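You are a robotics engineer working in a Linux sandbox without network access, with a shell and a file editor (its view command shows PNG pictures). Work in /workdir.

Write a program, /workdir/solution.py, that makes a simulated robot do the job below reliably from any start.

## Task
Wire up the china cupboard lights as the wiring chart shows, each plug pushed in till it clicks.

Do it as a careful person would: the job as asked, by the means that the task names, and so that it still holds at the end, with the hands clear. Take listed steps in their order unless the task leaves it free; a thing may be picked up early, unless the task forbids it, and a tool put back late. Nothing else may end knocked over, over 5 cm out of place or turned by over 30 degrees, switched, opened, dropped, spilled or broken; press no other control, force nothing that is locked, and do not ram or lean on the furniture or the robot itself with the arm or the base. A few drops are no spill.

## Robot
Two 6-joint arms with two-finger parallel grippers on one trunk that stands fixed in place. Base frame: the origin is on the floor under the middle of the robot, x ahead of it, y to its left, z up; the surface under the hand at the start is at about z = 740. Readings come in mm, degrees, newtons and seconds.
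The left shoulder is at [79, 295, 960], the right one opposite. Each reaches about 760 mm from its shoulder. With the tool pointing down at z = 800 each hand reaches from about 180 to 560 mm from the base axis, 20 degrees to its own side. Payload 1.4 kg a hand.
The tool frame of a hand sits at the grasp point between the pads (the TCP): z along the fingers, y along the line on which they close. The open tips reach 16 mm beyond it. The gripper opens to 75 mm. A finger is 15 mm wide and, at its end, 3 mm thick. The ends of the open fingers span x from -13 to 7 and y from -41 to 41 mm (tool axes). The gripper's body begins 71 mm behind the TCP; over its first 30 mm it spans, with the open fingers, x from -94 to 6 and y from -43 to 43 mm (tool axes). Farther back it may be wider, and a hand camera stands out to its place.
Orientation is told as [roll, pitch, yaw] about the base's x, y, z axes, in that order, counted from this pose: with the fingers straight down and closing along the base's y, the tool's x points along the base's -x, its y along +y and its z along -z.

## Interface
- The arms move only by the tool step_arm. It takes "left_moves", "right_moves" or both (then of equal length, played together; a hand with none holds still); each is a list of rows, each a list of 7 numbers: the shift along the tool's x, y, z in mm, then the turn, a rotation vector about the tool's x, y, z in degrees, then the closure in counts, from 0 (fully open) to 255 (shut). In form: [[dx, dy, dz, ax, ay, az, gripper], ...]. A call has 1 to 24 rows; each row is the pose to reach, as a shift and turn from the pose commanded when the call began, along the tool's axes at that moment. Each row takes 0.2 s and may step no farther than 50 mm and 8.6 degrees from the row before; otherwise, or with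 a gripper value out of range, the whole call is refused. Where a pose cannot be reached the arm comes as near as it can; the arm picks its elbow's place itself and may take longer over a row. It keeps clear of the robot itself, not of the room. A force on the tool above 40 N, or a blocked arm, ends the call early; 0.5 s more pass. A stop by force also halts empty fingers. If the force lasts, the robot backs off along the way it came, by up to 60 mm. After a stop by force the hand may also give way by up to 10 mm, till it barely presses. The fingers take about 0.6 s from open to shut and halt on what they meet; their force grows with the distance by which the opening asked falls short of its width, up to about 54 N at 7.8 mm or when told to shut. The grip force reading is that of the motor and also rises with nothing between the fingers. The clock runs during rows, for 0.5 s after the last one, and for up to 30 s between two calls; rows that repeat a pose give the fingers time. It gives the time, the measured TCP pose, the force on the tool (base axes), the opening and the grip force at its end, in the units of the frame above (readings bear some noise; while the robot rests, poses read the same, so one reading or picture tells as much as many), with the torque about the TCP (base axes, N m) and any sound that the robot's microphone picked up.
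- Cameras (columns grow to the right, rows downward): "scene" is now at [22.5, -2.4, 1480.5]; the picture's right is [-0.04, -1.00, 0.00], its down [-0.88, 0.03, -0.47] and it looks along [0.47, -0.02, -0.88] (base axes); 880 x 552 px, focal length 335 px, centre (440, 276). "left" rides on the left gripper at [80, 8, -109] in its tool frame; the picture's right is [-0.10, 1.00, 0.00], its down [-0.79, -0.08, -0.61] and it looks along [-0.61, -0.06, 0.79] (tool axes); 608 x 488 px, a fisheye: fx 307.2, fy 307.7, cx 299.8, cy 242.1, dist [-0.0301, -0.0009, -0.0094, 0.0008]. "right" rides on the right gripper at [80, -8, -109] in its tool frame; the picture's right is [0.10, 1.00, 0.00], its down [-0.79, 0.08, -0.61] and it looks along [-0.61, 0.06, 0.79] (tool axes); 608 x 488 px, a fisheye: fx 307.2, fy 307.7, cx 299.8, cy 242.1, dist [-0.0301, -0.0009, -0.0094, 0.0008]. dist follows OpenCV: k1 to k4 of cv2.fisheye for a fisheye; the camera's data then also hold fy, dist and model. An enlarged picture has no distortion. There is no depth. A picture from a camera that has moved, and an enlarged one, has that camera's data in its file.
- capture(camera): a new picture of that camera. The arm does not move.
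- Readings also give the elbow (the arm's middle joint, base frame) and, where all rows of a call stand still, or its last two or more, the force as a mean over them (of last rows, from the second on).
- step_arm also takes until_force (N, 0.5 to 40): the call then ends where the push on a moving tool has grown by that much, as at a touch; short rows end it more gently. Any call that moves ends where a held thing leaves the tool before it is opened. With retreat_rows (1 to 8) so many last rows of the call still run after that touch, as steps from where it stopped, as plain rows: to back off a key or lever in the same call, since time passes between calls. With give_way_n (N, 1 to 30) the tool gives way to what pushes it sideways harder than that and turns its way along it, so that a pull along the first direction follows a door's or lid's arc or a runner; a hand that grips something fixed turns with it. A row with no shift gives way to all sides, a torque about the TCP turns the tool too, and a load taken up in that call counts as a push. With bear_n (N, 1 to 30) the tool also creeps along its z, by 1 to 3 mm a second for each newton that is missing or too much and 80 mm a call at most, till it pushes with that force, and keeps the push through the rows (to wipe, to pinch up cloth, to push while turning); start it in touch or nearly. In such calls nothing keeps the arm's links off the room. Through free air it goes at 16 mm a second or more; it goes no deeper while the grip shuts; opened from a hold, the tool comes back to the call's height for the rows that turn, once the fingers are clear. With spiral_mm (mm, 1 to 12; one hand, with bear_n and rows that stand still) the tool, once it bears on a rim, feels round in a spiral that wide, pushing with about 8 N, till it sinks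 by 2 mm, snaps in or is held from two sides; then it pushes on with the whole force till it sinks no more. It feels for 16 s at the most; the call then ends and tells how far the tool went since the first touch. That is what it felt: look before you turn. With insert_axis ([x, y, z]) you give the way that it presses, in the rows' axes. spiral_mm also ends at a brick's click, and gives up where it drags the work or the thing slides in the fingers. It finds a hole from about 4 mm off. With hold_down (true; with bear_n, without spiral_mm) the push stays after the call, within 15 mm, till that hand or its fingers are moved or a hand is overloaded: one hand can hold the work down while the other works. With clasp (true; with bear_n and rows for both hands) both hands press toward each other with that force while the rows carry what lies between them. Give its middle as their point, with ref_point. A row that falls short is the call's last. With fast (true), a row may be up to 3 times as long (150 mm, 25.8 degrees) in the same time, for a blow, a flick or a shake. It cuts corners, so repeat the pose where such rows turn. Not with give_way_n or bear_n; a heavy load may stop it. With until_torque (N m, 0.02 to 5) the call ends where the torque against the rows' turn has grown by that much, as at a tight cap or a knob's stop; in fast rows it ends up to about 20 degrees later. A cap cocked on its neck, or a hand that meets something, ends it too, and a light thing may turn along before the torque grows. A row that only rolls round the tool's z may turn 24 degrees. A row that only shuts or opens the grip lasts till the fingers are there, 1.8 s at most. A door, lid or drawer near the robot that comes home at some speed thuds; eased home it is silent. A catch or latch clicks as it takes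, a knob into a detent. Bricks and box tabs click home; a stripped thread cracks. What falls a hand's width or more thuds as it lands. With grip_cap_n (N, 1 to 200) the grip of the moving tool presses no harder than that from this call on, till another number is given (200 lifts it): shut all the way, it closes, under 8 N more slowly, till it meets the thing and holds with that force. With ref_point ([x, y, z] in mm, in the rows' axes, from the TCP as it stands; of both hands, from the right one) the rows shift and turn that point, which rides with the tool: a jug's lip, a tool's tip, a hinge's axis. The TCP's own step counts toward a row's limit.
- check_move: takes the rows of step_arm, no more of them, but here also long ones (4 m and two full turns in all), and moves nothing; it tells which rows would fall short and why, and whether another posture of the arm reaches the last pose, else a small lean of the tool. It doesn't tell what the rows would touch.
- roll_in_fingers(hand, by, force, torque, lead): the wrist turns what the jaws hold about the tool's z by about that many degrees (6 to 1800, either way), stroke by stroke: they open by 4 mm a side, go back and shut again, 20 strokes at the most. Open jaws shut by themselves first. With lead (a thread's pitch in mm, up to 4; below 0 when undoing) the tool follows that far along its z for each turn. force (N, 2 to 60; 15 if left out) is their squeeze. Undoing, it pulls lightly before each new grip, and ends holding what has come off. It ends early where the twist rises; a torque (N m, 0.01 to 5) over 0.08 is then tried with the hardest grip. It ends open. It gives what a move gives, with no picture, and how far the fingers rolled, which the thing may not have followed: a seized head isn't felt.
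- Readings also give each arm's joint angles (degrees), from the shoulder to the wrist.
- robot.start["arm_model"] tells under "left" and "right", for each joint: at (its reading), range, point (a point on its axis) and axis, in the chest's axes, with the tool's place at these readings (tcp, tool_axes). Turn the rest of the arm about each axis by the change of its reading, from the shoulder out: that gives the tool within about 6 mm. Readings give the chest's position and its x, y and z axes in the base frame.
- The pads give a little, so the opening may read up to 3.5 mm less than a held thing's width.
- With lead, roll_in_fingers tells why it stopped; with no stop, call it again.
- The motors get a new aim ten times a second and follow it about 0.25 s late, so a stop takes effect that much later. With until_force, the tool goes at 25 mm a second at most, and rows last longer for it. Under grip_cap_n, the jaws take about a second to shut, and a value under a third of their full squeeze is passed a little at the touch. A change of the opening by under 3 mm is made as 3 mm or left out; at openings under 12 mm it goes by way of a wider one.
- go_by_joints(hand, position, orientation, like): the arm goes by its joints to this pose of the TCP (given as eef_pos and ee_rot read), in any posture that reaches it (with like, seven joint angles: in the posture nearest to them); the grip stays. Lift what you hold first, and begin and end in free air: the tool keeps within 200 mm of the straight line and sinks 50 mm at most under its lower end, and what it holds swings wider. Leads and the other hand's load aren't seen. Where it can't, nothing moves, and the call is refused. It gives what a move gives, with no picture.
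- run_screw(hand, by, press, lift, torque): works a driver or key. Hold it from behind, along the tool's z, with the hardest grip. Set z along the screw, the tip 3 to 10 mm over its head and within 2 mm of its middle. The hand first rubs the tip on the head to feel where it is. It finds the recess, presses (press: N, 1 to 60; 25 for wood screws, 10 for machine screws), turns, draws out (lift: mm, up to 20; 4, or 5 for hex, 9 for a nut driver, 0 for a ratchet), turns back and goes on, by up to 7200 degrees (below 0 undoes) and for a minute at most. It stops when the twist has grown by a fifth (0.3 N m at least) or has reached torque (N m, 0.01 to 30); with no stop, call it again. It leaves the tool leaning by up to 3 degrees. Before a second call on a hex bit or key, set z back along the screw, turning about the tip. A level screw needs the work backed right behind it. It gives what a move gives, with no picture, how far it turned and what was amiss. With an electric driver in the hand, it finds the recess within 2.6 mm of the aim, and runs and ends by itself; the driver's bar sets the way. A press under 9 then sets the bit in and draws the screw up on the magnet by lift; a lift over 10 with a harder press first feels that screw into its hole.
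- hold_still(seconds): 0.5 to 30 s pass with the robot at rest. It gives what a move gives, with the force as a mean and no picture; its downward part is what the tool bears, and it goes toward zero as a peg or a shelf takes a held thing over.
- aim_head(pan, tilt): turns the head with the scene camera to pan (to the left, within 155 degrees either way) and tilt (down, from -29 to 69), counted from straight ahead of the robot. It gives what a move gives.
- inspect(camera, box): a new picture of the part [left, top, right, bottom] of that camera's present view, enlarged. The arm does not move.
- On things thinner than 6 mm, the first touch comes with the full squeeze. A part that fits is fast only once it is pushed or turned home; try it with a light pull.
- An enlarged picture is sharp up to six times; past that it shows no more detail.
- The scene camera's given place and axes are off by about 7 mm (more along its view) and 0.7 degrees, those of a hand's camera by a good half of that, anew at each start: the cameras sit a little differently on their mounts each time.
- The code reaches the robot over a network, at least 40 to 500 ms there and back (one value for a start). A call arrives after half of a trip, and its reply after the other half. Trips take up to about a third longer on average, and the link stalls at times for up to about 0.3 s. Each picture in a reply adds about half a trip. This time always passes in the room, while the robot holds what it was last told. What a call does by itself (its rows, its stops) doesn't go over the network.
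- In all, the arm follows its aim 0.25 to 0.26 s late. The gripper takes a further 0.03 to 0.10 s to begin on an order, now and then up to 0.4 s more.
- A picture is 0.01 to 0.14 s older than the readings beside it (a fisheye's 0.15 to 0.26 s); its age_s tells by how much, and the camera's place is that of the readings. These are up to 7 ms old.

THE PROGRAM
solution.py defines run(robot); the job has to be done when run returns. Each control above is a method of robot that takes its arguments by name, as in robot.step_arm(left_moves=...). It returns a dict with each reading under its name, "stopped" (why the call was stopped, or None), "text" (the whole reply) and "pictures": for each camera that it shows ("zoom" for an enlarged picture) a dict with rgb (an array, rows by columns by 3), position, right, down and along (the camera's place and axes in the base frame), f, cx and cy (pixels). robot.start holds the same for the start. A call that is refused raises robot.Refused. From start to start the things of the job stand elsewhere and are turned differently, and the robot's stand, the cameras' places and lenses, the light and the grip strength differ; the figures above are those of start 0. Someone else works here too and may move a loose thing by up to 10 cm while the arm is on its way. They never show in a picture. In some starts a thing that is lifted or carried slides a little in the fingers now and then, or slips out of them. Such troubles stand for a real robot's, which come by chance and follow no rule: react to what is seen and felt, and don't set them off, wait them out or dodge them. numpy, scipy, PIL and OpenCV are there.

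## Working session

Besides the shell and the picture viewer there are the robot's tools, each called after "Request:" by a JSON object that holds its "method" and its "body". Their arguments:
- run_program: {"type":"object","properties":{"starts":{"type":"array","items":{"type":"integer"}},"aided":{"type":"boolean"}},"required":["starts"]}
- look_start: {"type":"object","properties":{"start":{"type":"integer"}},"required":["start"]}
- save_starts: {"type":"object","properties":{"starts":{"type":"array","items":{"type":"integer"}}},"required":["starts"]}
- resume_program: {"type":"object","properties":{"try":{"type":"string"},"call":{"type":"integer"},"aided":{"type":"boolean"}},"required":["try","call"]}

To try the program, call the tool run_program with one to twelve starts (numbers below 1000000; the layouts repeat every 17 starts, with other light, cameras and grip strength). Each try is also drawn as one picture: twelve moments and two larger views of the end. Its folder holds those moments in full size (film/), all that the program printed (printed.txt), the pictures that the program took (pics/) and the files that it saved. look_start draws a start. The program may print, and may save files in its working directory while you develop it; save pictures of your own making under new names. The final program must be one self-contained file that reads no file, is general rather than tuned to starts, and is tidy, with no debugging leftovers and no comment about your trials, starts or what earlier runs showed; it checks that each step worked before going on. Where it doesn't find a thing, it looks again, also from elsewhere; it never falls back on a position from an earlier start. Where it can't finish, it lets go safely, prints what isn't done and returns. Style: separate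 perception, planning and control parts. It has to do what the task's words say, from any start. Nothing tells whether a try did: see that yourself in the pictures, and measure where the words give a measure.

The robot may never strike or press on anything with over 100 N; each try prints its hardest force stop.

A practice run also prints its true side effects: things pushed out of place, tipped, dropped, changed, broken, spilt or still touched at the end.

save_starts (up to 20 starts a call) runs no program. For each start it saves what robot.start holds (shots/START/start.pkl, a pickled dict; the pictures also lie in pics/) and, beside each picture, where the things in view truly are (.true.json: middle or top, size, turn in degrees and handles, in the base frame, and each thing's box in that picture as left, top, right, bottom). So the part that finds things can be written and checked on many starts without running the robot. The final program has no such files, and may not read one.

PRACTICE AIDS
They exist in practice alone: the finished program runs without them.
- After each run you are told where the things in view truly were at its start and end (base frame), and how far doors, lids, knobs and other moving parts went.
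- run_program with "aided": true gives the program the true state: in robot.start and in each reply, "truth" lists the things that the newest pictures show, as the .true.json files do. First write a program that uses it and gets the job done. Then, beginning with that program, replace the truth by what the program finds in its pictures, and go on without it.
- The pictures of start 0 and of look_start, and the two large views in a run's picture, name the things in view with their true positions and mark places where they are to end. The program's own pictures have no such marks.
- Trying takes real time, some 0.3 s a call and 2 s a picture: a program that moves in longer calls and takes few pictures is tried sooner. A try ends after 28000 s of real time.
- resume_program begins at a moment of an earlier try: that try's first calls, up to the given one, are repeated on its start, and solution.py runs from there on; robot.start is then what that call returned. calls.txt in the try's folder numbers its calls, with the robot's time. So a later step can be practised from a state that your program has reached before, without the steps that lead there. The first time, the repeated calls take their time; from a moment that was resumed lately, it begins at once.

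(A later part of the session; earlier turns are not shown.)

```bash
cd /workdir && cat parts/i_plan.py parts/m_arm.py
```

```text
# ======================================================================================
# Planning: grasps, and room for the hand
# ======================================================================================

WORK_PITCH = -30.0  # the fingers lean toward the units, so that the gripper's body and camera both stay clear
LEVEL = Pose(np.zeros(3), tool_rotation(0, WORK_PITCH, 0))  # the tool, in axes that are level when it plugs in
TIP_DROP = 17.0  # from the TCP down to the lowest corner of a finger
USUAL_HOLD = np.array([9.0, 0.0, PLUG_RADIUS - TIP_DROP, 0.0, 0.0])  # a held plug's state, in the level axes
HOVER = 70.0
FINGER_EDGE = [(10, -57, 26), (8, -10, 8), (6.5, 16, 3), (-5.5, 16, 3), (-20, -2.5, 6), (-30, -17.5, 11),
               (-45, -34, 17), (-60, -47, 23), (-84, -56, 26)]  # x, z and thickness round a finger's outline

Grip = namedtuple("Grip", "pitch swing cost")  # swing: the hand's yaw less the plug's
PLUGGING_GRIPS = [Grip(WORK_PITCH, swing, cost) for swing, cost in ((0, 0), (12, 8), (-12, 8), (24, 20), (-24, 20))]
TURNING_GRIPS = [Grip(pitch, swing, 10 + swing / 12 + (pitch - WORK_PITCH) / 3)
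                 for swing in (0, 180) for pitch in (WORK_PITCH, -15.0, 0.0) if (pitch, swing) != (WORK_PITCH, 0)]


def grasp_pose(middle, yaw, grip):
    """The tool's pose with its fingertips on the table, either side of a plug that lies there."""
    pad = 2 + 3.5 * grip.pitch / WORK_PITCH
    place = middle - (USUAL_HOLD[0] - 5.5) * heading(yaw) - pad * heading(yaw + grip.swing)
    return Pose([*place[:2], TIP_DROP], tool_rotation(0, grip.pitch, yaw + grip.swing))


def tip_in_tool(state):
    """The pose of a held plug's pin tip on the tool, x along the plug."""
    R = turn(state[4] * Z) @ turn(-state[3] * Y)
    return LEVEL.inverse() @ Pose(state[:3] + PLUG_NOSE * R[:, 0], R)


def plugging_pose(socket, state, gap):
    """The tool's pose that puts a held plug's tip straight in front of a socket."""
    return Pose(SOCKETS[socket] - gap * X, np.eye(3)) @ tip_in_tool(state).inverse()


@lru_cache(maxsize=None)
def hand_points(opening):
    edge = np.vstack([np.linspace(a, b, 6) for a, b in zip(FINGER_EDGE, FINGER_EDGE[1:])])
    fingers = [(x, side * (opening / 2 + share * thick), z) for x, z, thick in edge for side in (-1, 1) for share in (0, 1)]
    palm = itertools.product(np.linspace(-96, 12, 6), np.linspace(-52, 52, 5), (-62, -110))
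    camera = itertools.product((35, 60, 85, 105), (-35, 0, 35), (-88, -130))
    return np.array([*fingers, *palm, *camera])


def clearance(pose, opening, filled=()):
    """The least distance from the hand to the units and to the plugs in these sockets."""
    points = pose(hand_points(opening))
    boxes = [((0, u.middle - u.width / 2, 0), (UNIT_DEPTH, u.middle + u.width / 2, UNIT_HEIGHT)) for u in UNITS.values()]
    boxes += [((6, u.middle - 32, 0), (UNIT_DEPTH, u.middle + 32, LAMP_HEIGHT)) for u in UNITS.values() if u.name == "LIGHT"]
    boxes += [(SOCKETS[s] - [PLUG_LENGTH + SLEEVE_LENGTH, PLUG_RADIUS, PLUG_RADIUS], SOCKETS[s] + [0, PLUG_RADIUS, PLUG_RADIUS])
              for s in filled]
    low, high = np.array(boxes, float).transpose(1, 0, 2)[:, :, None]
    return float(np.linalg.norm(np.maximum(np.maximum(low - points, points - high), 0), axis=2).min())


def finger_clutter(view, plug, grip, opening):
    """How much of other plugs and cords lies where the fingers come down and close, from 0 to 1."""
    along, aside = np.meshgrid(np.arange(-14.0, 7), np.arange(9.5, opening / 2 + 5))
    ahead = heading(plug.yaw)
    strips = [view.at(view.things, plug.middle + along[..., None] * ahead + side * aside[..., None] * np.cross(Z, ahead))
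              for side in (-1, 1)]
    return min(1.0, sum(strip.sum() for strip in strips) / 120)


def choose_opening(view, plug, grip):
    """The opening to come down with, and the clutter that it meets."""
    needed = PLUG_LENGTH * abs(np.sin(np.radians(grip.swing)))
    options = [(finger_clutter(view, plug, grip, opening + needed), opening + needed) for opening in (30, 25, 21)]
    clutter, opening = min(options, key=lambda option: option[0] - 0.008 * option[1])
    return round(opening), clutter


# ======================================================================================
# Planning: which plug goes where next
# ======================================================================================

TETHER = 275.0  # how far the tails of one lead may be taken apart
Move = namedtuple("Move", "arm plug grip socket spot")  # with a spot (a Plug), it is only laid down there


class Planner:
    def __init__(self, arms):
        self.arms, self.setbacks = arms, []

    @lru_cache(maxsize=None)
    def arms_for(self, socket):
        return [arm for arm in self.arms if all(arm.reaches(plugging_pose(socket, USUAL_HOLD, gap).shifted(rise * Z))
                                                for gap, rise in ((-PIN_LENGTH, 0), (35, 25)))]

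    def can_grasp(self, arm, plug, grip, filled):
        pose = grasp_pose(plug.middle, plug.yaw, grip)
        return (all(clearance(pose.shifted(rise * Z), 30, filled) > 3 for rise in np.linspace(0, HOVER, 8))
                and arm.reaches(pose) and arm.reaches(pose.shifted(HOVER * Z)))

    def wishes(self, survey):
        """Which plugs could go into which sockets next, each as (cost, lead, plug, socket)."""
        begun = [lead for lead in survey.leads if len(lead.sockets) == 1]
        for lead in begun:
            link = next(link for link in WIRING if lead.sockets <= set(link.sockets))
            plug = next(plug for plug in lead.plugs if not plug.socket)
            yield -200.0, lead, plug, next(socket for socket in link.sockets if socket not in lead.sockets)
        filled = {plug.socket for plug in survey.plugs}
        for colour in COLOURS:
            links = [link for link in WIRING if link.colour == colour and not filled & set(link.sockets)]
            leads = sorted((lead for lead in survey.leads if lead.colour == colour and not lead.sockets),
                           key=lambda lead: -sum(plug.middle[1] for plug in lead.plugs))
            for link, lead in zip(links, leads):
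                from_left = sorted(lead.plugs, key=lambda plug: -plug.middle[1])
                cover = self.covering(survey, lead, link)
                for plug, socket in zip(from_left, link.sockets):
                    drag = np.linalg.norm(lead.mate(plug).tail - seated_plug(colour, socket).tail)
                    yield cover + 0.15 * max(0.0, drag - 150), lead, plug, socket

    @staticmethod
    def covering(survey, lead, link):
        """The cost of the loose plugs that this lead will lie across once it is plugged in."""
        left, right = (seated_plug(link.colour, socket).tail[:2] for socket in link.sockets)
        back = np.array([0.74 * np.sqrt(CORD_LENGTH ** 2 - (left[1] - right[1]) ** 2) * 0.85, 0.0])
        t = np.linspace(0, 1, 40)[:, None]
        loop = left + t * t * (3 - 2 * t) * (right - left) - 3 * t * (1 - t) * back
        gaps = [np.linalg.norm(loop - plug.middle[:2], axis=1).min()
                for plug in survey.plugs if not plug.socket and plug not in lead.plugs]
        return float(sum(25 * ramp(-gap, -40, -15) for gap in gaps))

    def next_move(self, survey):
        filled = [plug.socket for plug in survey.plugs if plug.socket]
        options = []
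        for cost, lead, plug, socket in self.wishes(survey):
            for arm, grip in itertools.product(self.arms, PLUGGING_GRIPS + TURNING_GRIPS):
                direct = grip in PLUGGING_GRIPS and arm in self.arms_for(socket)
                tried = sum(15 + 25 * (arm is move.arm and grip == move.grip) for move in self.setbacks
                            if np.linalg.norm(move.plug.middle - plug.middle) < 20)
                options.append((cost + grip.cost + 45 * (not direct) + tried
                                + 40 * choose_opening(survey.view, plug, grip)[1], direct, lead, arm, plug, grip, socket))
        for _, direct, lead, arm, plug, grip, socket in sorted(options, key=lambda option: option[0]):
            if self.can_grasp(arm, plug, grip, filled):
                spot = None if direct else self.spot(survey, lead, plug, arm, grip, socket)
                if direct or spot:
                    return Move(arm, plug, grip, socket, spot)
        return None

    def spot(self, survey, lead, plug, arm, grip, socket):
        """A clear place where this arm can lay the plug so that an arm that reaches the socket can take it."""
        view, mate = survey.view, lead.mate(plug)
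        blocked = ((view.things > 0.4) | (view.table == 0)).astype(np.uint8)
        own = np.round(np.vstack([lead.cord.path, plug.middle[:2] + 10 * heading(plug.yaw)[:2]]) - view.corner)
        for a, b in zip(own[:-1].astype(int), own[:-1].astype(int)):
            cv2.circle(blocked, (int(a[1]), int(a[0])), 5, 0, -1)
        room = ndimage.distance_transform_edt(1 - blocked)
        filled = [other.socket for other in survey.plugs if other.socket]
        grip = grip._replace(swing=180 * round(grip.swing / 180))
        options = []
        for x, y, yaw in itertools.product(range(-170, -60, 15), range(-400, 481, 15), (0, 20, -20, 45, -45, 70, -70)):
            spot = Plug(plug.colour, np.array([x, y, PLUG_RADIUS]), yaw)
            span = np.linalg.norm(spot.tail - mate.tail)
            if (mate.socket and span > TETHER) or np.linalg.norm(spot.tail - SOCKETS[socket]) > 350:
                continue
            free = view.at(room, spot.middle + np.arange(-20, 21, 10)[:, None] * heading(yaw)).min()
            options.append((abs(yaw) / 2 + 2 * max(0.0, 28 - free) + 0.03 * abs(y - SOCKETS[socket][1])
                            + 0.1 * max(0.0, span - 150) + 0.1 * abs(x + 100), spot))
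        known = {}
        for _, spot in sorted(options, key=lambda option: option[0]):
            key = (spot.middle[0] // 30, spot.middle[1] // 30, spot.yaw)
            if known.get(key, True):
                known[key] = (self.can_grasp(arm, spot, grip, filled) and
                              any(all(self.can_grasp(taker, spot, PLUGGING_GRIPS[k], filled) for k in (1, 2))
                                  for taker in self.arms_for(socket)))
                if known[key]:
                    return spot
        return None

# ======================================================================================
# Control: one arm and its camera
# ======================================================================================

HAND_ZOOM = 100
PARK = np.array([230.0, 490.0, 980.0])  # beside the table and out of the head camera's view, in the base frame
FULL_OPENING = 75.0


def closure(opening):
    return int(np.clip(round(255 * (1 - opening / FULL_OPENING)), 0, 255))


def between(a, b, share):
    return Pose(a.p + share * (b.p - a.p), turn(share * turn_vector(b.R @ a.R.T)) @ a.R)


class Arm:
    """Moves a hand to true poses in the row frame, by keeping track of how far its readings are off."""

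    def __init__(self, robot, side):
        self.robot, self.side, self.sign = robot, side, 1 if side == "left" else -1
        start = robot.start
        chest = Pose(start["chest position"], np.array(start["chest axes"]).T)
        self.kinematics = Kinematics(start["arm_model"][side], chest)
        self.row = Pose(np.zeros(3), np.eye(3))
        self.shift, self.twist, self.snapped = np.zeros(3), np.eye(3), False
        self._read(start)
        self.commanded, self.closure = self.reading, closure(self.opening)
        self.lens = Picture(start["pictures"][side])
        self.mount = self.reading.inverse() @ self.lens.stated_pose

    def _read(self, reply):
        self.reply = reply
        self.reading = Pose(reply[self.side + "_eef_pos"], tool_rotation(*reply[self.side + "_ee_rot"]))
        self.force = np.array(reply[self.side + "_contact_force"], float)
        self.opening = reply[self.side + "_gripper_width"]
        self.snapped = self.snapped or any(word in str(reply.get("heard")) for word in ("snap", "click"))
        self.angles = np.array(reply[self.side + "_joint angles"], float)[self.kinematics.moving]

    @property
    def pose(self):
        """Where the tool truly is."""
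        read = self.row.inverse() @ self.reading
        return Pose(read.p + self.shift, self.twist @ read.R)

    @property
    def camera(self):
        return self.pose @ self.mount

    def as_read(self, pose):
        """What the readings say when the tool truly is at this pose."""
        return self.row @ Pose(pose.p - self.shift, self.twist.T @ pose.R)

    def reaches(self, pose):
        return self.kinematics.solve(self.as_read(pose), margin=4.0) is not None

    def command(self, poses, **options):
        """Play these commanded poses, one a row; False if the robot stopped on the way."""
        for first in range(0, len(poses), 24):
            batch = poses[first:first + 24]
            steps = [self.commanded.inverse() @ pose for pose in batch]
            rows = [[*step.p.tolist(), *turn_vector(step.R).tolist(), self.closure] for step in steps]
            self._read(self.robot.step_arm(**{self.side + "_moves": rows}, **options))
            self.commanded = self.reading if self.reply["stopped"] else batch[-1]
            if self.reply["stopped"]:
                return False
        return True

    def glide(self, targets, step, rest=0, **options):
        """Move the command through these poses along straight lines, by at most step mm a row."""
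        poses = [self.commanded]
        for target in targets:
            origin = poses[-1]
            count = int(np.ceil(max(np.linalg.norm(target.p - origin.p) / step, 1e-3,
                                    np.linalg.norm(turn_vector(target.R @ origin.R.T)) / 7.5)))
            poses += [between(origin, target, k / count) for k in range(1, count + 1)]
        return self.command(poses[1:] + poses[-1:] * rest, **options)

    def move(self, *targets, step=25.0, rest=0, **options):
        """Go through true poses in free air; False if the hand was stopped or fell short."""
        arrived = self.glide([self.as_read(target) for target in targets], step, rest, **options)
        lag = self.commanded.inverse() @ self.reading
        if np.linalg.norm(lag.p) > 14 or np.linalg.norm(turn_vector(lag.R)) > 5:
            self.commanded, arrived = self.reading, False
        return arrived

    def nudge(self, target, step=3.0):
        """Change the command by what the tool still lacks of a near pose, which leaves the joints' lag out of it."""
        lacking = self.as_read(target)
        self.glide([Pose(self.commanded.p + lacking.p - self.reading.p,
                         lacking.R @ self.reading.R.T @ self.commanded.R)], step, rest=1)

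    def lean(self, anchor, tip, forces):
        """From the command that just holds the tool still, push along the row's x with each force in turn."""
        return self.command([self.kinematics.leaning(anchor, force * self.row.R[:, 0], anchor(tip), self.angles)
                             for force in forces])

    def park(self):
        self.glide([Pose(PARK * [1, self.sign, 1], FINGERS_DOWN)], 45.0)

    def grip(self, opening, rest=4):
        self.closure = closure(opening)
        return self.command([self.commanded] * rest)

    def photograph(self, spot=None, size=HAND_ZOOM):
        """The camera's whole view, or an enlarged part of it round a spot given in tool axes."""
        if spot is None:
            reply = self.robot.capture(camera=self.side)
            picture = Picture(reply["pictures"][self.side])
        else:
            middle = np.clip(self.lens.pixels(self.mount.inverse()(spot)), size / 2, self.lens.size - size / 2)
            corner = np.round(middle - size / 2).astype(int)
            reply = self.robot.inspect(camera=self.side, box=[*corner.tolist(), *(corner + size).tolist()])
            picture = Picture(reply["pictures"]["zoom"])
        self.seen = reply
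        return picture

    def locate(self, pictures, taken=()):
        """Correct the tool's pose by the row's landmarks in these pictures; how sure that is, in mm, or None."""
        masks = [hand_mask(picture, self.mount, self.opening + 1.5) for picture in pictures]
        read = self.row.inverse() @ self.reading
        found = locate_camera(pictures, self.camera, self.pose.p, [12, 12, 12, 4, 4, 4], (40, 35), masks, taken)
        if found is None:
            return None
        tool = found[0] @ self.mount.inverse()
        self.shift, self.twist = tool.p - read.p, tool.R @ read.R.T
        return float(np.sqrt(np.trace(found[1][:3, :3])))
```

```bash
cd /workdir && cat parts/n_skill.py parts/z_job.py; cat exp/rec.py lib.py
```

```text
# ======================================================================================
# Control: taking, carrying and plugging in
# ======================================================================================

CARRY_HEIGHTS = (75.0, 110.0)
CARRY_X = -75.0
MOST_PUSH = 33
HELD_WIDTHS = (10.0, 12.8)


class Setback(Exception):
    """A step did not work; the job goes on from a fresh look."""


class Hand:
    """What one arm does with plugs."""

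    def __init__(self, arm, filled):
        self.arm, self.filled, self.calibrated = arm, filled, False
        self.colour, self.state = None, USUAL_HOLD

    def calibrate(self):
        """Find the camera's true place on the tool, with the open fingertips in front of the plain table."""
        arm, places = self.arm, []
        arm.closure = 0
        for y in (220, 180, 140, 100, 60, 20):
            arm.move(Pose([-190, arm.row.inverse()(arm.sign * y * Y)[1], 110], tool_rotation(0, -15, 0)), step=45)
            found = find_fingertips(arm.photograph(10 * Z, 230), arm.mount, arm.opening)
            if found:
                places.append(found.p)
            if len(places) > 1 and np.sort(np.linalg.norm(places - np.median(places, axis=0), axis=1))[1] < 1.0:
                break
        if places:
            arm.mount = Pose(np.median(places, axis=0), arm.mount.R)
        print(arm.side, "mount", np.array(places))
        self.calibrated = True

    def travel(self, target, step):
        """Rise, cross at the lowest height that clears everything, and come down to a pose."""
        arm, start = self.arm, self.arm.pose
        for height in CARRY_HEIGHTS:
            ends = [Pose([min(pose.p[0], CARRY_X), pose.p[1], max(pose.p[2], height)], pose.R) for pose in (start, target)]
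            if all(clearance(between(*ends, share), 30, self.filled) > 12 for share in np.linspace(0, 1, 15)):
                break
        if not (arm.move(*ends, step=step) or arm.move(ends[1], step=step)) or not arm.move(target, step=12, rest=1):
            raise Setback("the hand did not get there")

    def find_plug(self, expected, reach):
        """Look for a loose plug with the hand's camera, near where it is expected."""
        arm = self.arm
        picture = arm.photograph()
        sure = arm.locate([picture], self.filled)
        middle = np.round(expected.middle[:2]).astype(int)
        view = TopView([picture], arm.camera, middle - 80, middle + 80, [hand_mask(picture, arm.mount, arm.opening + 1.5)])
        near = [plug for plug in view.plugs(expected.colour) if abs(wrap(plug.yaw - expected.yaw)) < 20
                and np.linalg.norm(plug.middle - expected.middle) < (reach if sure else reach + 12)]
        if not near:
            raise Setback(f"the {expected.colour} plug is not where it was")
        plug = max(near, key=lambda plug: plug.score)
        print("  see", plug.middle - expected.middle, round(plug.score, 2), sure and round(sure, 1), arm.shift, turn_vector(arm.twist))
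        return plug, view

    def touch_down(self, pose):
        """Sink to a pose with the fingertips on the table, and on until they feel it."""
        arm = self.arm
        arm.move(pose.shifted(9 * Z), step=8)
        aim = pose.shifted((pose.p - arm.pose.p) * [0.6, 0.6, 0])
        for depth in (2.5, 5.0, 7.5):
            arm.glide([arm.as_read(aim.shifted(-depth * Z))], 3.0, rest=1)
            if arm.reading.p[2] - arm.commanded.p[2] > 2.8:
                break
        print("  down", depth, arm.pose.p - pose.p, arm.force)

    def take(self, plug, grip):
        arm = self.arm
        if not self.calibrated:
            self.calibrate()
        arm.closure = closure(34)
        self.travel(grasp_pose(plug.middle, plug.yaw, grip).shifted(HOVER * Z), step=45)
        plug, view = self.find_plug(plug, 14)
        opening, clutter = choose_opening(view, plug, grip)
        arm.closure = closure(opening)
        print("  opening", opening, "clutter", round(clutter, 2))
        arm.move(grasp_pose(plug.middle, plug.yaw, grip).shifted(22 * Z), step=12, rest=1)
        plug, view = self.find_plug(plug, 10)
        self.touch_down(grasp_pose(plug.middle, plug.yaw, grip))
        arm.grip(0, rest=5)
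        self.colour, self.state = plug.colour, USUAL_HOLD
        if not HELD_WIDTHS[0] < arm.opening < HELD_WIDTHS[1]:
            raise Setback(f"the fingers closed to {arm.opening} mm, which is not one plug")

    def check_grip(self):
        if self.arm.opening < HELD_WIDTHS[0] - 2:
            raise Setback("the plug has slipped out")

    def sight_tip(self, socket):
        """Measure the held plug and the row; gives the pose of the pin's tip, from the socket."""
        arm = self.arm
        self.check_grip()
        pictures = [arm.photograph(), arm.photograph(LEVEL.inverse()(self.state[:3]))]
        if arm.locate(pictures, self.filled) is None:
            raise Setback("the labels round the socket are not seen")
        fit = PlugOutline(pictures[1], LEVEL @ arm.mount, self.colour).fit(self.state)
        if fit.support < 0.4:
            raise Setback("the plug is not seen between the fingers")
        self.state = fit.state
        tip = (arm.pose @ tip_in_tool(self.state)).shifted(-SOCKETS[socket])
        print("  tip", tip.p, turn_vector(tip.R), "state", self.state, round(fit.support, 2))
        return tip

    def line_up(self, socket):
        """Bring the pin's tip to just in front of the socket, straight."""
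        for gap in (10, 4, 4, 4, 4, 4):
            tip = self.sight_tip(socket)
            if clearance(plugging_pose(socket, self.state, -PIN_LENGTH), 12) < 1 or abs(self.state[3]) > 14:
                raise Setback("the plug sits badly in the fingers")
            if tip.p[0] > -7 and np.linalg.norm(tip.p[1:]) < 1.1 and np.linalg.norm(turn_vector(tip.R)[1:]) < 2:
                break
            self.arm.nudge(plugging_pose(socket, self.state, gap))
        return tip

    def depth_in(self, socket):
        """How deep the pin is in the socket, by the line of sight to its tip; None if it is beside the hole."""
        tip = self.sight_tip(socket).p
        ray = unit(tip + SOCKETS[socket] - self.arm.camera.p)
        on_axis = tip - ray * tip[2] / ray[2]
        return on_axis[0] if abs(on_axis[1]) < 1.2 and abs(tip[2]) < 1.8 and on_axis[0] > -1 else None

    def plug_in(self, socket):
        arm = self.arm
        self.travel(plugging_pose(socket, self.state, 24), step=20)
        for _ in range(4):
            tip = self.line_up(socket)
            pin, arm.snapped = tip_in_tool(self.state).p, False
            anchor = arm.commanded.shifted(arm.row.R @ ((1.5 - tip.p[0]) * X - 0.6 * tip.p * [0, 1, 1]))
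            arm.glide([anchor], 2.0)
            force = 5
            arm.lean(anchor, pin, [1, 2, 3, 4, 5, 5])
            entered = arm.snapped or self.depth_in(socket) is not None
            while entered and not arm.snapped and force < MOST_PUSH and not arm.reply["stopped"]:
                arm.lean(anchor, pin, force + np.array([1, 2, 3, 4, 4]))
                force += 4
            print("  push", force, arm.snapped, arm.force, arm.reply["stopped"])
            seat = anchor.shifted(arm.row.R[:, 0] * (PIN_LENGTH - 1.5))
            if arm.snapped:
                arm.lean(seat, pin, np.arange(force - 2, 0, -2))
                return
            arm.lean(anchor, pin, np.arange(force - 2, 0, -2))
            self.draw_out(anchor, pin)
        raise Setback("the plug did not click in")

    def draw_out(self, anchor, pin):
        """Pull straight back, harder step by step, until the pin is out of the socket."""
        arm = self.arm
        back, start = anchor.shifted(-12 * arm.row.R[:, 0]), arm.pose.p[0]
        arm.glide([back], 4.0)
        for force in range(2, MOST_PUSH, 2):
            if arm.pose(pin)[0] < -4:
                break
            arm.lean(back, pin, [-force])
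        arm.glide([back], 10.0, rest=1)

    def lay_down(self, spot, grip):
        pose = grasp_pose(spot.middle, spot.yaw, grip._replace(swing=180 * round(grip.swing / 180)))
        self.travel(pose.shifted(30 * Z), step=20)
        self.check_grip()
        self.arm.locate([self.arm.photograph()], self.filled)
        self.touch_down(pose)

    def let_go(self):
        """Open a little, rise clear and park."""
        arm = self.arm
        if arm.closure > closure(20):
            arm.grip(24)
        self.colour, pose = None, arm.pose
        arm.move(pose.shifted([-6, 0, 25]), Pose([min(pose.p[0] - 10, -50), pose.p[1], max(pose.p[2], 130)], pose.R), step=20)
        arm.park()

    def give_up(self):
        """After a setback: put what is held on the table, straight below, and leave."""
        arm = self.arm
        if self.colour and arm.opening > 3 and arm.pose.p[2] > TIP_DROP + 8:
            pose = arm.pose
            below = Pose([min(pose.p[0], CARRY_X - 20), pose.p[1], TIP_DROP], pose.R)
            arm.move(Pose([*below.p[:2], pose.p[2]], pose.R), step=10)
            self.touch_down(below)
        self.let_go()


# ======================================================================================
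# Control: the job
# ======================================================================================

ROW_SEARCH = np.array([520.0, -70.0, 740.0])  # the middle of the space, in the base frame, in which the row is sought
MOST_MOVES = 40


class Head:
    """Looks the table over with the scene camera."""

    def __init__(self, robot):
        self.robot, self.row, self.camera = robot, Pose(ROW_SEARCH, np.eye(3)), None
        robot.aim_head(pan=0, tilt=60)
        self.lens = Picture(robot.capture(camera="scene")["pictures"]["scene"])

    def photograph(self):
        """Three enlarged strips that cover the table and the units' fronts."""
        camera = self.camera or self.row.inverse() @ self.lens.stated_pose
        margin, pictures = 0 if self.camera else 70, []
        edges = np.linspace(SURVEY_LOW[1] - margin, SURVEY_HIGH[1] + margin, 4)
        for right, left in zip(edges, edges[1:]):
            corners = [(x, y, z) for x, z in ((SURVEY_LOW[0] + 20, 0), (margin, UNIT_HEIGHT + 10)) for y in (right - 10, left + 10)]
            pixels = self.lens.pixels(camera.inverse()(corners))
            box = np.r_[np.maximum(pixels.min(axis=0), 0), np.minimum(pixels.max(axis=0), self.lens.size)]
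            pictures.append(Picture(self.robot.inspect(camera="scene", box=box.astype(int).tolist())["pictures"]["zoom"]))
        return pictures

    def survey(self, filled, earlier):
        pictures = self.photograph()
        stated = pictures[0].stated_pose
        guess = self.row.inverse() @ stated
        found = locate_camera(pictures, guess, guess.p, [60, 120, 15, 0.6, 0.6, 3], (200, 110), taken=filled)
        if found is None:
            raise Setback("the row of units is not seen")
        if self.camera is None:
            row = stated @ found[0].inverse()
            self.row = Pose([*row.p[:2], (row.p[2] + 2 * ROW_SEARCH[2]) / 3], turn(yaw_of(row.R[:, 0]) * Z))
        self.camera = found[0]
        return Survey(pictures, self.camera, filled, earlier)


def run(robot):
    filled = {}
    arms = [Arm(robot, side) for side in ("left", "right")]
    hands = {arm: Hand(arm, filled) for arm in arms}
    for arm in arms:
        arm.park()
    head, planner, survey = Head(robot), Planner(arms), None
    for _ in range(MOST_MOVES):
        survey = head.survey(filled, survey)
        for arm in arms:
            arm.row = head.row
        print("SURVEY", getattr(robot, "n", 0), [(l.colour[0], round(l.cord.cost), *[p.socket[1] if p.socket else (*p.middle[:2].round().astype(int).tolist(), int(p.yaw)) for p in l.plugs]) for l in survey.leads if len(l.sockets) < 2 or l.cord.cost > 40])
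        move = planner.next_move(survey)
        if move is None or len(planner.setbacks) > 4:
            break
        print("MOVE", move.arm.side, move.plug.colour, move.plug.middle[:2], move.grip[:2], move.socket, move.spot and (move.spot.middle[:2], move.spot.yaw))
        hand = hands[move.arm]
        try:
            hand.take(move.plug, move.grip)
            if move.spot:
                hand.lay_down(move.spot, move.grip)
            else:
                hand.plug_in(move.socket)
                filled[move.socket] = move.plug.colour
            hand.let_go()
        except Setback as setback:
            print("SETBACK", getattr(robot, "n", 0), setback)
            planner.setbacks.append(move)
            hand.give_up()
    print("END", len(filled), "setbacks", len(planner.setbacks))

# ---- practice only: record and replay
import pickle as _pk, json as _js, os as _os, glob as _gl, io as _io
np.set_printoptions(precision=1,suppress=True,linewidth=170)
def _pack(r):
    r=dict(r); r['pictures']={k:{**v,'rgb':cv2.imencode('.png',np.asarray(v['rgb'],np.uint8),[cv2.IMWRITE_PNG_COMPRESSION,1])[1]} for k,v in (r.get('pictures') or {}).items()}; return r
def _unpack(r):
    r=dict(r); r['pictures']={k:{**v,'rgb':cv2.imdecode(v['rgb'],1)} for k,v in r['pictures'].items()}; return r
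def _load(path):
    out=[]
    with open(path,'rb') as f:
        try:
            while True: out.append(_pk.load(f))
        except (EOFError,_pk.UnpicklingError): pass
    return out
class EndOfTape(BaseException): pass
class Tape:
    def __init__(s,robot,old=None,upto=0):
        s.robot,s.n,s.old=robot,0,[]
        s.Refused=robot.Refused if robot else type('Refused',(Exception,),{})
        if robot and robot.start['clock']>0:
            j=_js.load(open('/workdir/exp/resume.json')); old,upto=j['try'],j['call']
        if old: s.old=_load(f'/workdir/runs/{old}/tape.pkl')[:upto+1]
        s.out=open('tape.pkl','wb') if robot else None
        s.start=_unpack(s.old[0][2]) if s.old else robot.start
        s.put(('start',{},_pack(s.start)))
    def put(s,e):
        if s.out: _pk.dump(e,s.out); s.out.flush()
    def __getattr__(s,name):
        def call(**kw):
            s.n+=1
            if s.n<len(s.old):
                e=s.old[s.n]
                if e[0]!=name: print('TAPE MISMATCH',s.n,e[0],name); raise EndOfTape()
                s.put(e); return _unpack(e[2])
            if not s.robot: raise EndOfTape()
            r=getattr(s.robot,name)(**kw); s.put((name,kw,_pack(r))); return r
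        return call
_run=run
def run(robot):
    _run(Tape(robot))
import glob,json,os,pickle
for f in sorted(glob.glob('/workdir/parts/[a-y]_*.py')): exec(compile(open(f).read(),f,'exec'))
np.set_printoptions(precision=2,suppress=True,linewidth=170)
def P(path):
    d=json.load(open(path[:-4]+'.json')); d['rgb']=np.array(Image.open(path).convert('RGB')); return Picture(d)
def save(a,f='tmp/a.png'): Image.fromarray(np.clip(a,0,255).astype(np.uint8)).save(f)
def unpick(d):
    p=Picture.__new__(Picture); p.__dict__.update(d); p.rgb=p.rgb.astype(np.float32); return p
def log(path):
    L=pickle.load(open(path,'rb'))
    for e in L:
        if 'pics' in e: e['pics']=[unpick(p) for p in e['pics']]
        for k in ('mount','pose','cmd','read'):
            if k in e: e[k]=Pose(*e[k])
    return L
def tile(ims,cols):
    H=max(i.shape[0] for i in ims);W=max(i.shape[1] for i in ims)
    ims=[np.pad(i,((0,H-i.shape[0]),(0,W-i.shape[1]),(0,0))) for i in ims]; ims+=[ims[0]*0]*(-len(ims)%cols)
    return np.vstack([np.hstack(ims[k:k+cols]) for k in range(0,len(ims),cols)])
```

```bash
cd /workdir && ls runs && cat runs/014_start0/printed.txt | cut -c1-200
```

```text
002_start1
003_start4
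004_start4
005_start0
005_start1
005_start10
005_start11
005_start12
005_start2
005_start3
005_start5
005_start6
005_start7
005_start8
005_start9
006_start4
007_start4
008_start4
009_start0
009_start4
009_start9
010_start0
011_start4
011_start9
012_start9
013_start9
014_start0
014_start4
SURVEY 7 [('r', 10, (-62, 167, 10), (-54, 118, 10)), ('b', 9, (-58, -110, -26), (-92, -147, -26)), ('w', 6, (-115, 378, 26), (-93, 333, 26)), ('w', 7, (-129, -350, -14), (-118, -301, -12)), ('w', 9, (
MOVE left blue [ -91.7 -147.1] (-30.0, 0) ('splitter', 'IN') None
left mount [[  81.9    6.4 -113.6]
 [  82.1    6.4 -113.7]]
  see [ 1.5 -0.9  0. ] 0.93 0.5 [ 17.7  18.3 -12.6] [ 7.2  1.3 -2.6]
  opening 30 clutter 0.0
  see [ 0.2 -0.2  0. ] 0.91 1.2 [ 19.3  20.4 -14.6] [ 7.4  1.5 -2.4]
  down 2.5 [-0.8 -0.2  1.8] [0.  0.2 0.2]
  tip [-33.4  -7.7   2. ] [-0.9  1.2 -0.1] state [  9.5  -0.3 -12.5   0.5   0.1] 0.9
  tip [-9.7 -2.1 -1. ] [-0.6  0.3 -0.1] state [  9.4  -0.3 -12.5   0.5   0.1] 0.91
  tip [-3.1 -0.6  1. ] [-0.2  0.  -0.1] state [  9.3  -0.3 -12.3   0.7   0.2] 0.85
  tip [-2.7  0.2  1. ] [-0.1 -0.1  0.1] state [  9.2  -0.3 -12.4   0.7   0.2] 0.85
  tip [ 4.   0.1 -0.1] [0.1 1.8 0.3] state [  8.6  -0.3 -12.2  -2.    0.2] 0.87
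  push 17 True [-13.8   0.7  -2.1] None
SURVEY 46 [('r', 10, (-54, 118, 10), (-62, 167, 10)), ('b', 16, 'IN', (-78, -76, -46)), ('w', 7, (-115, 378, 26), (-93, 333, 26)), ('w', 7, (-129, -350, -14), (-118, -301, -12)), ('w', 14, (-49, -32, 
MOVE left blue [-78.1 -76. ] (-30.0, 0) ('dimmer', 'OUT') None
  see [ 0.2 -0.   0. ] 0.94 0.5 [ 17.3  15.3 -15.1] [ 6.6  1.3 -2.2]
  opening 30 clutter 0.0
  see [ 0.2 -0.8  0. ] 0.93 0.7 [ 16.   15.  -14.6] [ 6.7  1.3 -2.3]
  down 2.5 [-1.  -0.   1.2] [-1.   1.8  0.5]
  tip [-31.6 -16.7   1.4] [-3.3  3.7  0.1] state [  9.   -0.3 -12.6  -0.    0.2] 0.91
  tip [-14.6  -5.3  -1.8] [-0.9  1.3 -0.1] state [  8.6  -0.3 -12.3  -0.2   0.3] 0.9
  tip [-1.9  1.6  0.3] [ 0.6 -0.8 -0.1] state [  8.9  -0.3 -12.4   0.1   0.1] 0.85
  tip [-2.2  1.7  0.3] [ 0.3 -0.7  0. ] state [  8.8  -0.3 -12.3   0.2   0.1] 0.84
  tip [-4.1  1.4  0.5] [0.2 0.2 0. ] state [  8.8  -0.3 -12.4   0.2   0.1] 0.83
  tip [-1.5  1.   1.5] [ 0.1 -0.3  0.1] state [  9.   -0.3 -12.5   0.3   0.2] 0.87
  tip [ 3.5  0.  -0.1] [-0.2 -0.2  0.2] state [  8.6  -0.3 -12.4  -0.5   0.2] 0.94
  push 17 True [-12.8   1.4  -4.3] None
SURVEY 88 [('r', 11, (-56, 168, 10), (-56, 136, 14)), ('w', 6, (-115, 378, 26), (-93, 333, 26)), ('w', 7, (-129, -350, -14), (-118, -301, -12)), ('w', 8, (-62, 112, -66), (-69, 22, -66))]
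MOVE right white [-129.1 -350. ] (-30.0, 0) ('light C', 'C') None
right mount [[  79.8   -9.8 -104.3]
 [  79.8   -9.8 -104.3]]
  see [1.2 0.1 0. ] 0.95 1.4 [ 8.5 -2.3  6.7] [ 0.7 -1.9 -2.1]
  opening 30 clutter 0.0
  see [1.2 0.  0. ] 0.94 2.7 [ 7.7 -3.2  7. ] [ 0.6 -1.9 -2.6]
  down 5.0 [ 0.3 -0.1 -0. ] [-4.6  0.1 11.4]
  tip [-33.3   0.4  -0.4] [-0.1  1.6  0.1] state [ 3.4  0.4 -9.7 -0.8  0.3] 0.83
SETBACK 105 the plug sits badly in the fingers
  down 2.5 [13.2  2.9  8. ] [-1.   1.8  7.2]
SURVEY 114 [('r', 11, (-56, 168, 10), (-56, 136, 14)), ('w', 6, (-71, -302, 14), (-106, -294, -16)), ('w', 6, (-115, 378, 26), (-93, 333, 26)), ('w', 8, (-62, 112, -66), (-69, 22, -66))]
MOVE right white [ -70.7 -302.1] (-30.0, 0) ('light C', 'C') None
  see [3.8 6.7 0. ] 0.87 0.7 [ 7.7 -2.7  6.1] [ 0.6 -1.4 -2.5]
  opening 30 clutter 0.0
  see [6.7 0.5 0. ] 0.83 0.9 [ 7.5 -2.9  6.8] [ 0.6 -1.4 -2.4]
  down 5.0 [ 0.2 -0.3 -0.1] [-2.6 -1.1  6.6]
  tip [-17.    2.2 -12. ] [-0.3  9.7  2.8] state [ 19.2   1.7 -17.6  -9.4   2.6] 0.52
  tip [-9.  -0.4 -1.1] [0.3 1.3 0.5] state [ 19.4   1.7 -17.8 -10.7   2.9] 0.55
  tip [4.8 0.4 0.4] [ 0.  -1.5  1.6] state [ 28.1   2.3 -21.5  -9.2   4.5] 0.52
  tip [ 1.7  0.2 -1.2] [-0.1 -2.2  0.7] state [ 31.4   2.6 -22.9  -7.2   5.5] 0.53
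  tip [-6.8  0.5 -2.6] [-0.3  0.4  0.8] state [ 31.4   2.8 -23.1  -7.7   6.1] 0.51
  tip [-8.4  0.8  2.1] [-0.2  1.3  0.1] state [ 26.3   2.6 -20.5  -8.7   6.2] 0.54
  tip [45.5  2.1 33.2] [ 0.3 -8.3 -0.8] state [ 28.5   2.7 -21.8  -8.8   5.9] 0.57
  push 5 False [ 1.4 -0.1 -0.9] None
  tip [-5.3  0.6  0.4] [0.1 0.  0.2] state [ 25.9   2.6 -20.3  -9.    6.5] 0.47
  tip [36.6  2.2 32.4] [ 0.6 -7.9 -0.5] state [ 26.4   2.5 -20.7  -9.1   5.7] 0.55
  push 5 False [ 0.1  0.3 -0.5] None
  tip [-12.8   0.3   0.8] [ 0.1 -1.3  0.2] state [ 24.1   2.6 -19.   -7.7   6.6] 0.52
  tip [-17.9   1.9   6.8] [-0.  -2.1  1.1] state [ 15.9   2.6 -14.7  -6.1   7.5] 0.51
  tip [-5.6  2.7 -2.8] [-0.4 12.8  2.3] state [ 15.4   2.5 -12.7 -19.    9.4] 0.49
SETBACK 167 the plug sits badly in the fingers
  down 5.0 [ 0.3 -0.9 -0.7] [-4.   0.6  7. ]
SURVEY 177 [('r', 11, (-56, 168, 10), (-56, 136, 14)), ('w', 7, (-115, 378, 26), (-93, 333, 26)), ('w', 7, (-88, -274, -14), (-102, -296, -2)), ('w', 8, (-62, 112, -66), (-69, 22, -66))]
MOVE right white [-101.9 -295.8] (-30.0, 0) ('light C', 'C') None
  see [0.6 0.7 0. ] 0.93 0.9 [ 8.1 -2.6  6.6] [ 0.8 -1.8 -2.4]
  opening 25 clutter 0.03
  see [ 1.1 -0.   0. ] 0.89 0.9 [ 8.1 -1.8  6.6] [ 0.7 -1.7 -2.3]
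  down 5.0 [ 0.8 -0.9 -0.1] [-2.5 -0.7  6.4]
  tip [-34.1   0.3  -0.4] [-0.1  1.1 -0.1] state [ 3.8  0.2 -9.9 -0.7  0.1] 0.8
SETBACK 190 the plug sits badly in the fingers
  down 5.0 [0.8 0.1 0. ] [-3.7 -0.4  6.6]
SURVEY 200 [('r', 11, (-56, 168, 10), (-56, 136, 14)), ('w', 6, (-115, 378, 26), (-93, 333, 26)), ('w', 7, (-87, -274, -14), (-88, -301, 2)), ('w', 8, (-62, 112, -66), (-69, 22, -66))]
MOVE left white [-62.  112.1] (-30.0, 0) ('splitter', 'B') None
  see [-1.2 -2.5  0. ] 0.86 0.7 [ 11.4   4.1 -10.5] [ 4.4  2.9 -2.4]
  opening 21 clutter 0.17
SETBACK 205 the white plug is not where it was
SURVEY 210 [('r', 11, (-56, 168, 10), (-57, 136, 14)), ('w', 6, (-115, 378, 26), (-93, 333, 26)), ('w', 7, (-87, -274, -14), (-88, -301, 2)), ('w', 8, (-62, 112, -66), (-69, 22, -66))]
MOVE right white [ -87.2 -274. ] (-30.0, 0) ('splitter', 'C') None
  see [1. 0. 0.] 0.94 0.7 [ 8.8 -2.8  6.4] [ 0.8 -2.1 -2.4]
  opening 30 clutter 0.02
  see [ 0.1 -0.2  0. ] 0.92 0.9 [ 9.  -2.9  6.3] [ 0.8 -2.1 -2.2]
  down 5.0 [ 0.3  0.6 -0.6] [-3.2 -1.1  6. ]
  tip [-30.1   1.2  -1.7] [ 0.   0.9 -0.1] state [  4.6   0.2 -10.   -0.7   0.1] 0.81
  tip [-10.4   1.8   1.2] [ 0.2 -0.2  0.2] state [ 4.6  0.2 -9.9 -0.5  0.1] 0.81
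  tip [-4.   1.1 -0.1] [ 0.1 -0.3  0.3] state [  4.6   0.2 -10.   -0.4   0.1] 0.8
  tip [-3.7 -0.6  0.5] [-0.   0.   0.1] state [ 4.5  0.2 -9.9 -0.5  0.1] 0.79
  tip [1.1 0.  0.6] [-0.2  0.1  0.1] state [ 4.6  0.2 -9.9 -0.2  0.1] 0.65
  push 25 True [-24.4  -0.8  -1.7] None
SURVEY 248 [('r', 11, (-56, 168, 10), (-57, 136, 14)), ('w', 10, 'C', (-97, -233, -70)), ('w', 6, (-115, 378, 26), (-93, 333, 26)), ('w', 8, (-62, 112, -66), (-69, 22, -66))]
MOVE right white [ -97.3 -233.4] (-30.0, 0) ('light C', 'C') None
  see [ 0.2 -1.3  0. ] 0.95 1.2 [ 9.  -4.5  4. ] [ 0.2 -3.5 -1.8]
  opening 30 clutter 0.0
  see [ 0.  -0.9  0. ] 0.93 None [ 9.  -4.5  4. ] [ 0.2 -3.5 -1.8]
  down 5.0 [-0.3 -0.1 -0.6] [ 0.  -0.2  1.7]
  tip [-31.6   4.3   0.6] [ 0.7  2.4 -0.2] state [ 4.8  0.2 -9.7 -0.2  0.2] 0.83
  tip [-9.7  1.3  1. ] [ 0.1 -0.3  0. ] state [ 4.5  0.2 -9.6 -0.1  0.2] 0.81
SETBACK 264 the plug sits badly in the fingers
  down 5.0 [ 0.8 -0.1 -0.8] [-2.1 -0.5  5.7]
SURVEY 274 [('r', 11, (-56, 168, 10), (-57, 136, 14)), ('w', 9, 'C', (-54, -226, -6)), ('w', 7, (-115, 378, 26), (-93, 333, 26)), ('w', 8, (-62, 112, -66), (-69, 22, -66))]
END 3 setbacks 5
```

```bash
cd /workdir && cat runs/014_start4/printed.txt | cut -c1-200; cat runs/014_start4/calls.txt | tail -20 | cut -c1-200; ls runs/014_start0 runs/014_start0/pics | head -30
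```

```text
SURVEY 7 [('r', 6, (-74, 224, -12), (-84, 174, -14)), ('b', 6, (-82, -198, -26), (-60, -153, -26)), ('w', 6, (-50, -276, -14), (-62, -324, -14)), ('w', 7, (-160, 412, 10), (-152, 363, 10)), ('w', 10, 
MOVE right white [ -61.7 -324.2] (-30.0, 0) ('light C', 'C') None
right mount [[  78.5   -7.9 -110. ]
 [  77.2   -6.7 -106.5]
 [  77.2   -6.8 -106.5]]
  see [ 1.4 -0.1  0. ] 0.93 1.1 [-4.8 -2.4 -0.6] [-0.8 -2.2  1.5]
  opening 30 clutter 0.0
  see [ 1.9 -0.9  0. ] 0.94 None [-4.8 -2.4 -0.6] [-0.8 -2.2  1.5]
  down 5.0 [ 2.5 -0.2 -0. ] [-1.2 -0.7  4.6]
  tip [-35.8  -0.3   0.2] [-0.1  0.7 -0.4] state [ 0.9  0.2 -9.7 -0.8 -0.4] 0.85
SETBACK 28 the plug sits badly in the fingers
  down 5.0 [ 0.1 -0.7 -0.7] [-1.2 -0.1  1.6]
SURVEY 38 [('r', 7, (-74, 224, -12), (-84, 174, -14)), ('b', 6, (-82, -198, -26), (-61, -153, -26)), ('w', 7, (-50, -276, -14), (-92, -299, 0)), ('w', 7, (-160, 412, 10), (-152, 363, 10)), ('w', 10, (
MOVE right white [ -91.6 -299.3] (-30.0, 0) ('light C', 'C') None
  see [1.  0.3 0. ] 0.95 0.7 [-4.3 -1.8 -1.1] [-0.8 -2.5  1.5]
  opening 30 clutter 0.0
  see [ 0.9 -0.   0. ] 0.94 0.7 [-4.2 -1.6 -1.3] [-0.8 -2.5  1.5]
  down 5.0 [-0.2 -0.9 -0.5] [-1.1  0.6  3.1]
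  tip [-31.2  -1.2  -0.6] [ 0.1  1.1 -0.1] state [ 5.4  0.2 -9.3 -0.7 -0.2] 0.9
  tip [-8.6 -0.   3. ] [-0.  -0.4  0. ] state [ 5.5  0.2 -9.4 -0.4 -0.3] 0.89
  tip [-3.2  0.6 -0.4] [ 0.1 -0.3  0.1] state [ 5.4  0.2 -9.4 -0.4 -0.3] 0.9
  tip [2.2 0.2 0.4] [-0.2 -2.9 -0.4] state [ 5.5  0.2 -9.2  2.4 -0.4] 0.9
  push 25 True [ 1.   0.8 -4.1] stopped in row 5 (right hand): the arm was blocked; the commanded pose is now the measured one
Traceback (most recent call last):
  File "solution.py", line 1397, in run
    _run(Tape(robot))
    ~~~~^^^^^^^^^^^^^
  File "solution.py", line 1349, in run
    hand.plug_in(move.socket)
    ~~~~~~~~~~~~^^^^^^^^^^^^^
  File "solution.py", line 1241, in plug_in
    arm.lean(seat, pin, np.arange(force - 2, 0, -2))
    ~~~~~~~~^^^^^^^^^^^^^^^^^^^^^^^^^^^^^^^^^^^^^^^^
  File "solution.py", line 1061, in lean
    return self.command([self.kinematics.leaning(anchor, force * self.row.R[:, 0], anchor(tip), self.angles)
           ~~~~~~~~~~~~^^^^^^^^^^^^^^^^^^^^^^^^^^^^^^^^^^^^^^^^^^^^^^^^^^^^^^^^^^^^^^^^^^^^^^^^^^^^^^^^^^^^^
  File "solution.py", line 1029, in command
    self._read(self.robot.step_arm(**{self.side + "_moves": rows}, **options))
               ~~~~~~~~~~~~~~~~~~~^^^^^^^^^^^^^^^^^^^^^^^^^^^^^^^^^^^^^^^^^^^
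  File "solution.py", line 1393, in call
    r=getattr(s.robot,name)(**kw); s.put((name,kw,_pack(r))); return r
Refused: row 1 steps farther than a row can; nothing moved
47 73.0 s step_arm
48 75.1 s step_arm
49 76.8 s step_arm
50 77.1 s capture
51 77.8 s inspect
52 81.5 s step_arm
53 81.9 s capture
54 82.5 s inspect
55 85.0 s step_arm
56 85.4 s capture
57 86.0 s inspect
58 88.5 s step_arm
59 90.6 s step_arm
60 91.0 s capture
61 91.6 s inspect
62 94.5 s step_arm
63 96.4 s step_arm
64 98.3 s step_arm
65 100.2 s step_arm
66 102.2 s step_arm
runs/014_start0:
calls.txt
film
film.png
pics
printed.txt
solution.py
tape.pkl

runs/014_start0/pics:
000_left.json
000_left.png
000_right.json
000_right.png
000_scene.json
000_scene.png
005_scene.json
005_scene.png
006_zoom.json
006_zoom.png
007_zoom.json
007_zoom.png
008_zoom.json
008_zoom.png
011_zoom.json
011_zoom.png
013_zoom.json
013_zoom.png
017_left.json
017_left.png
```

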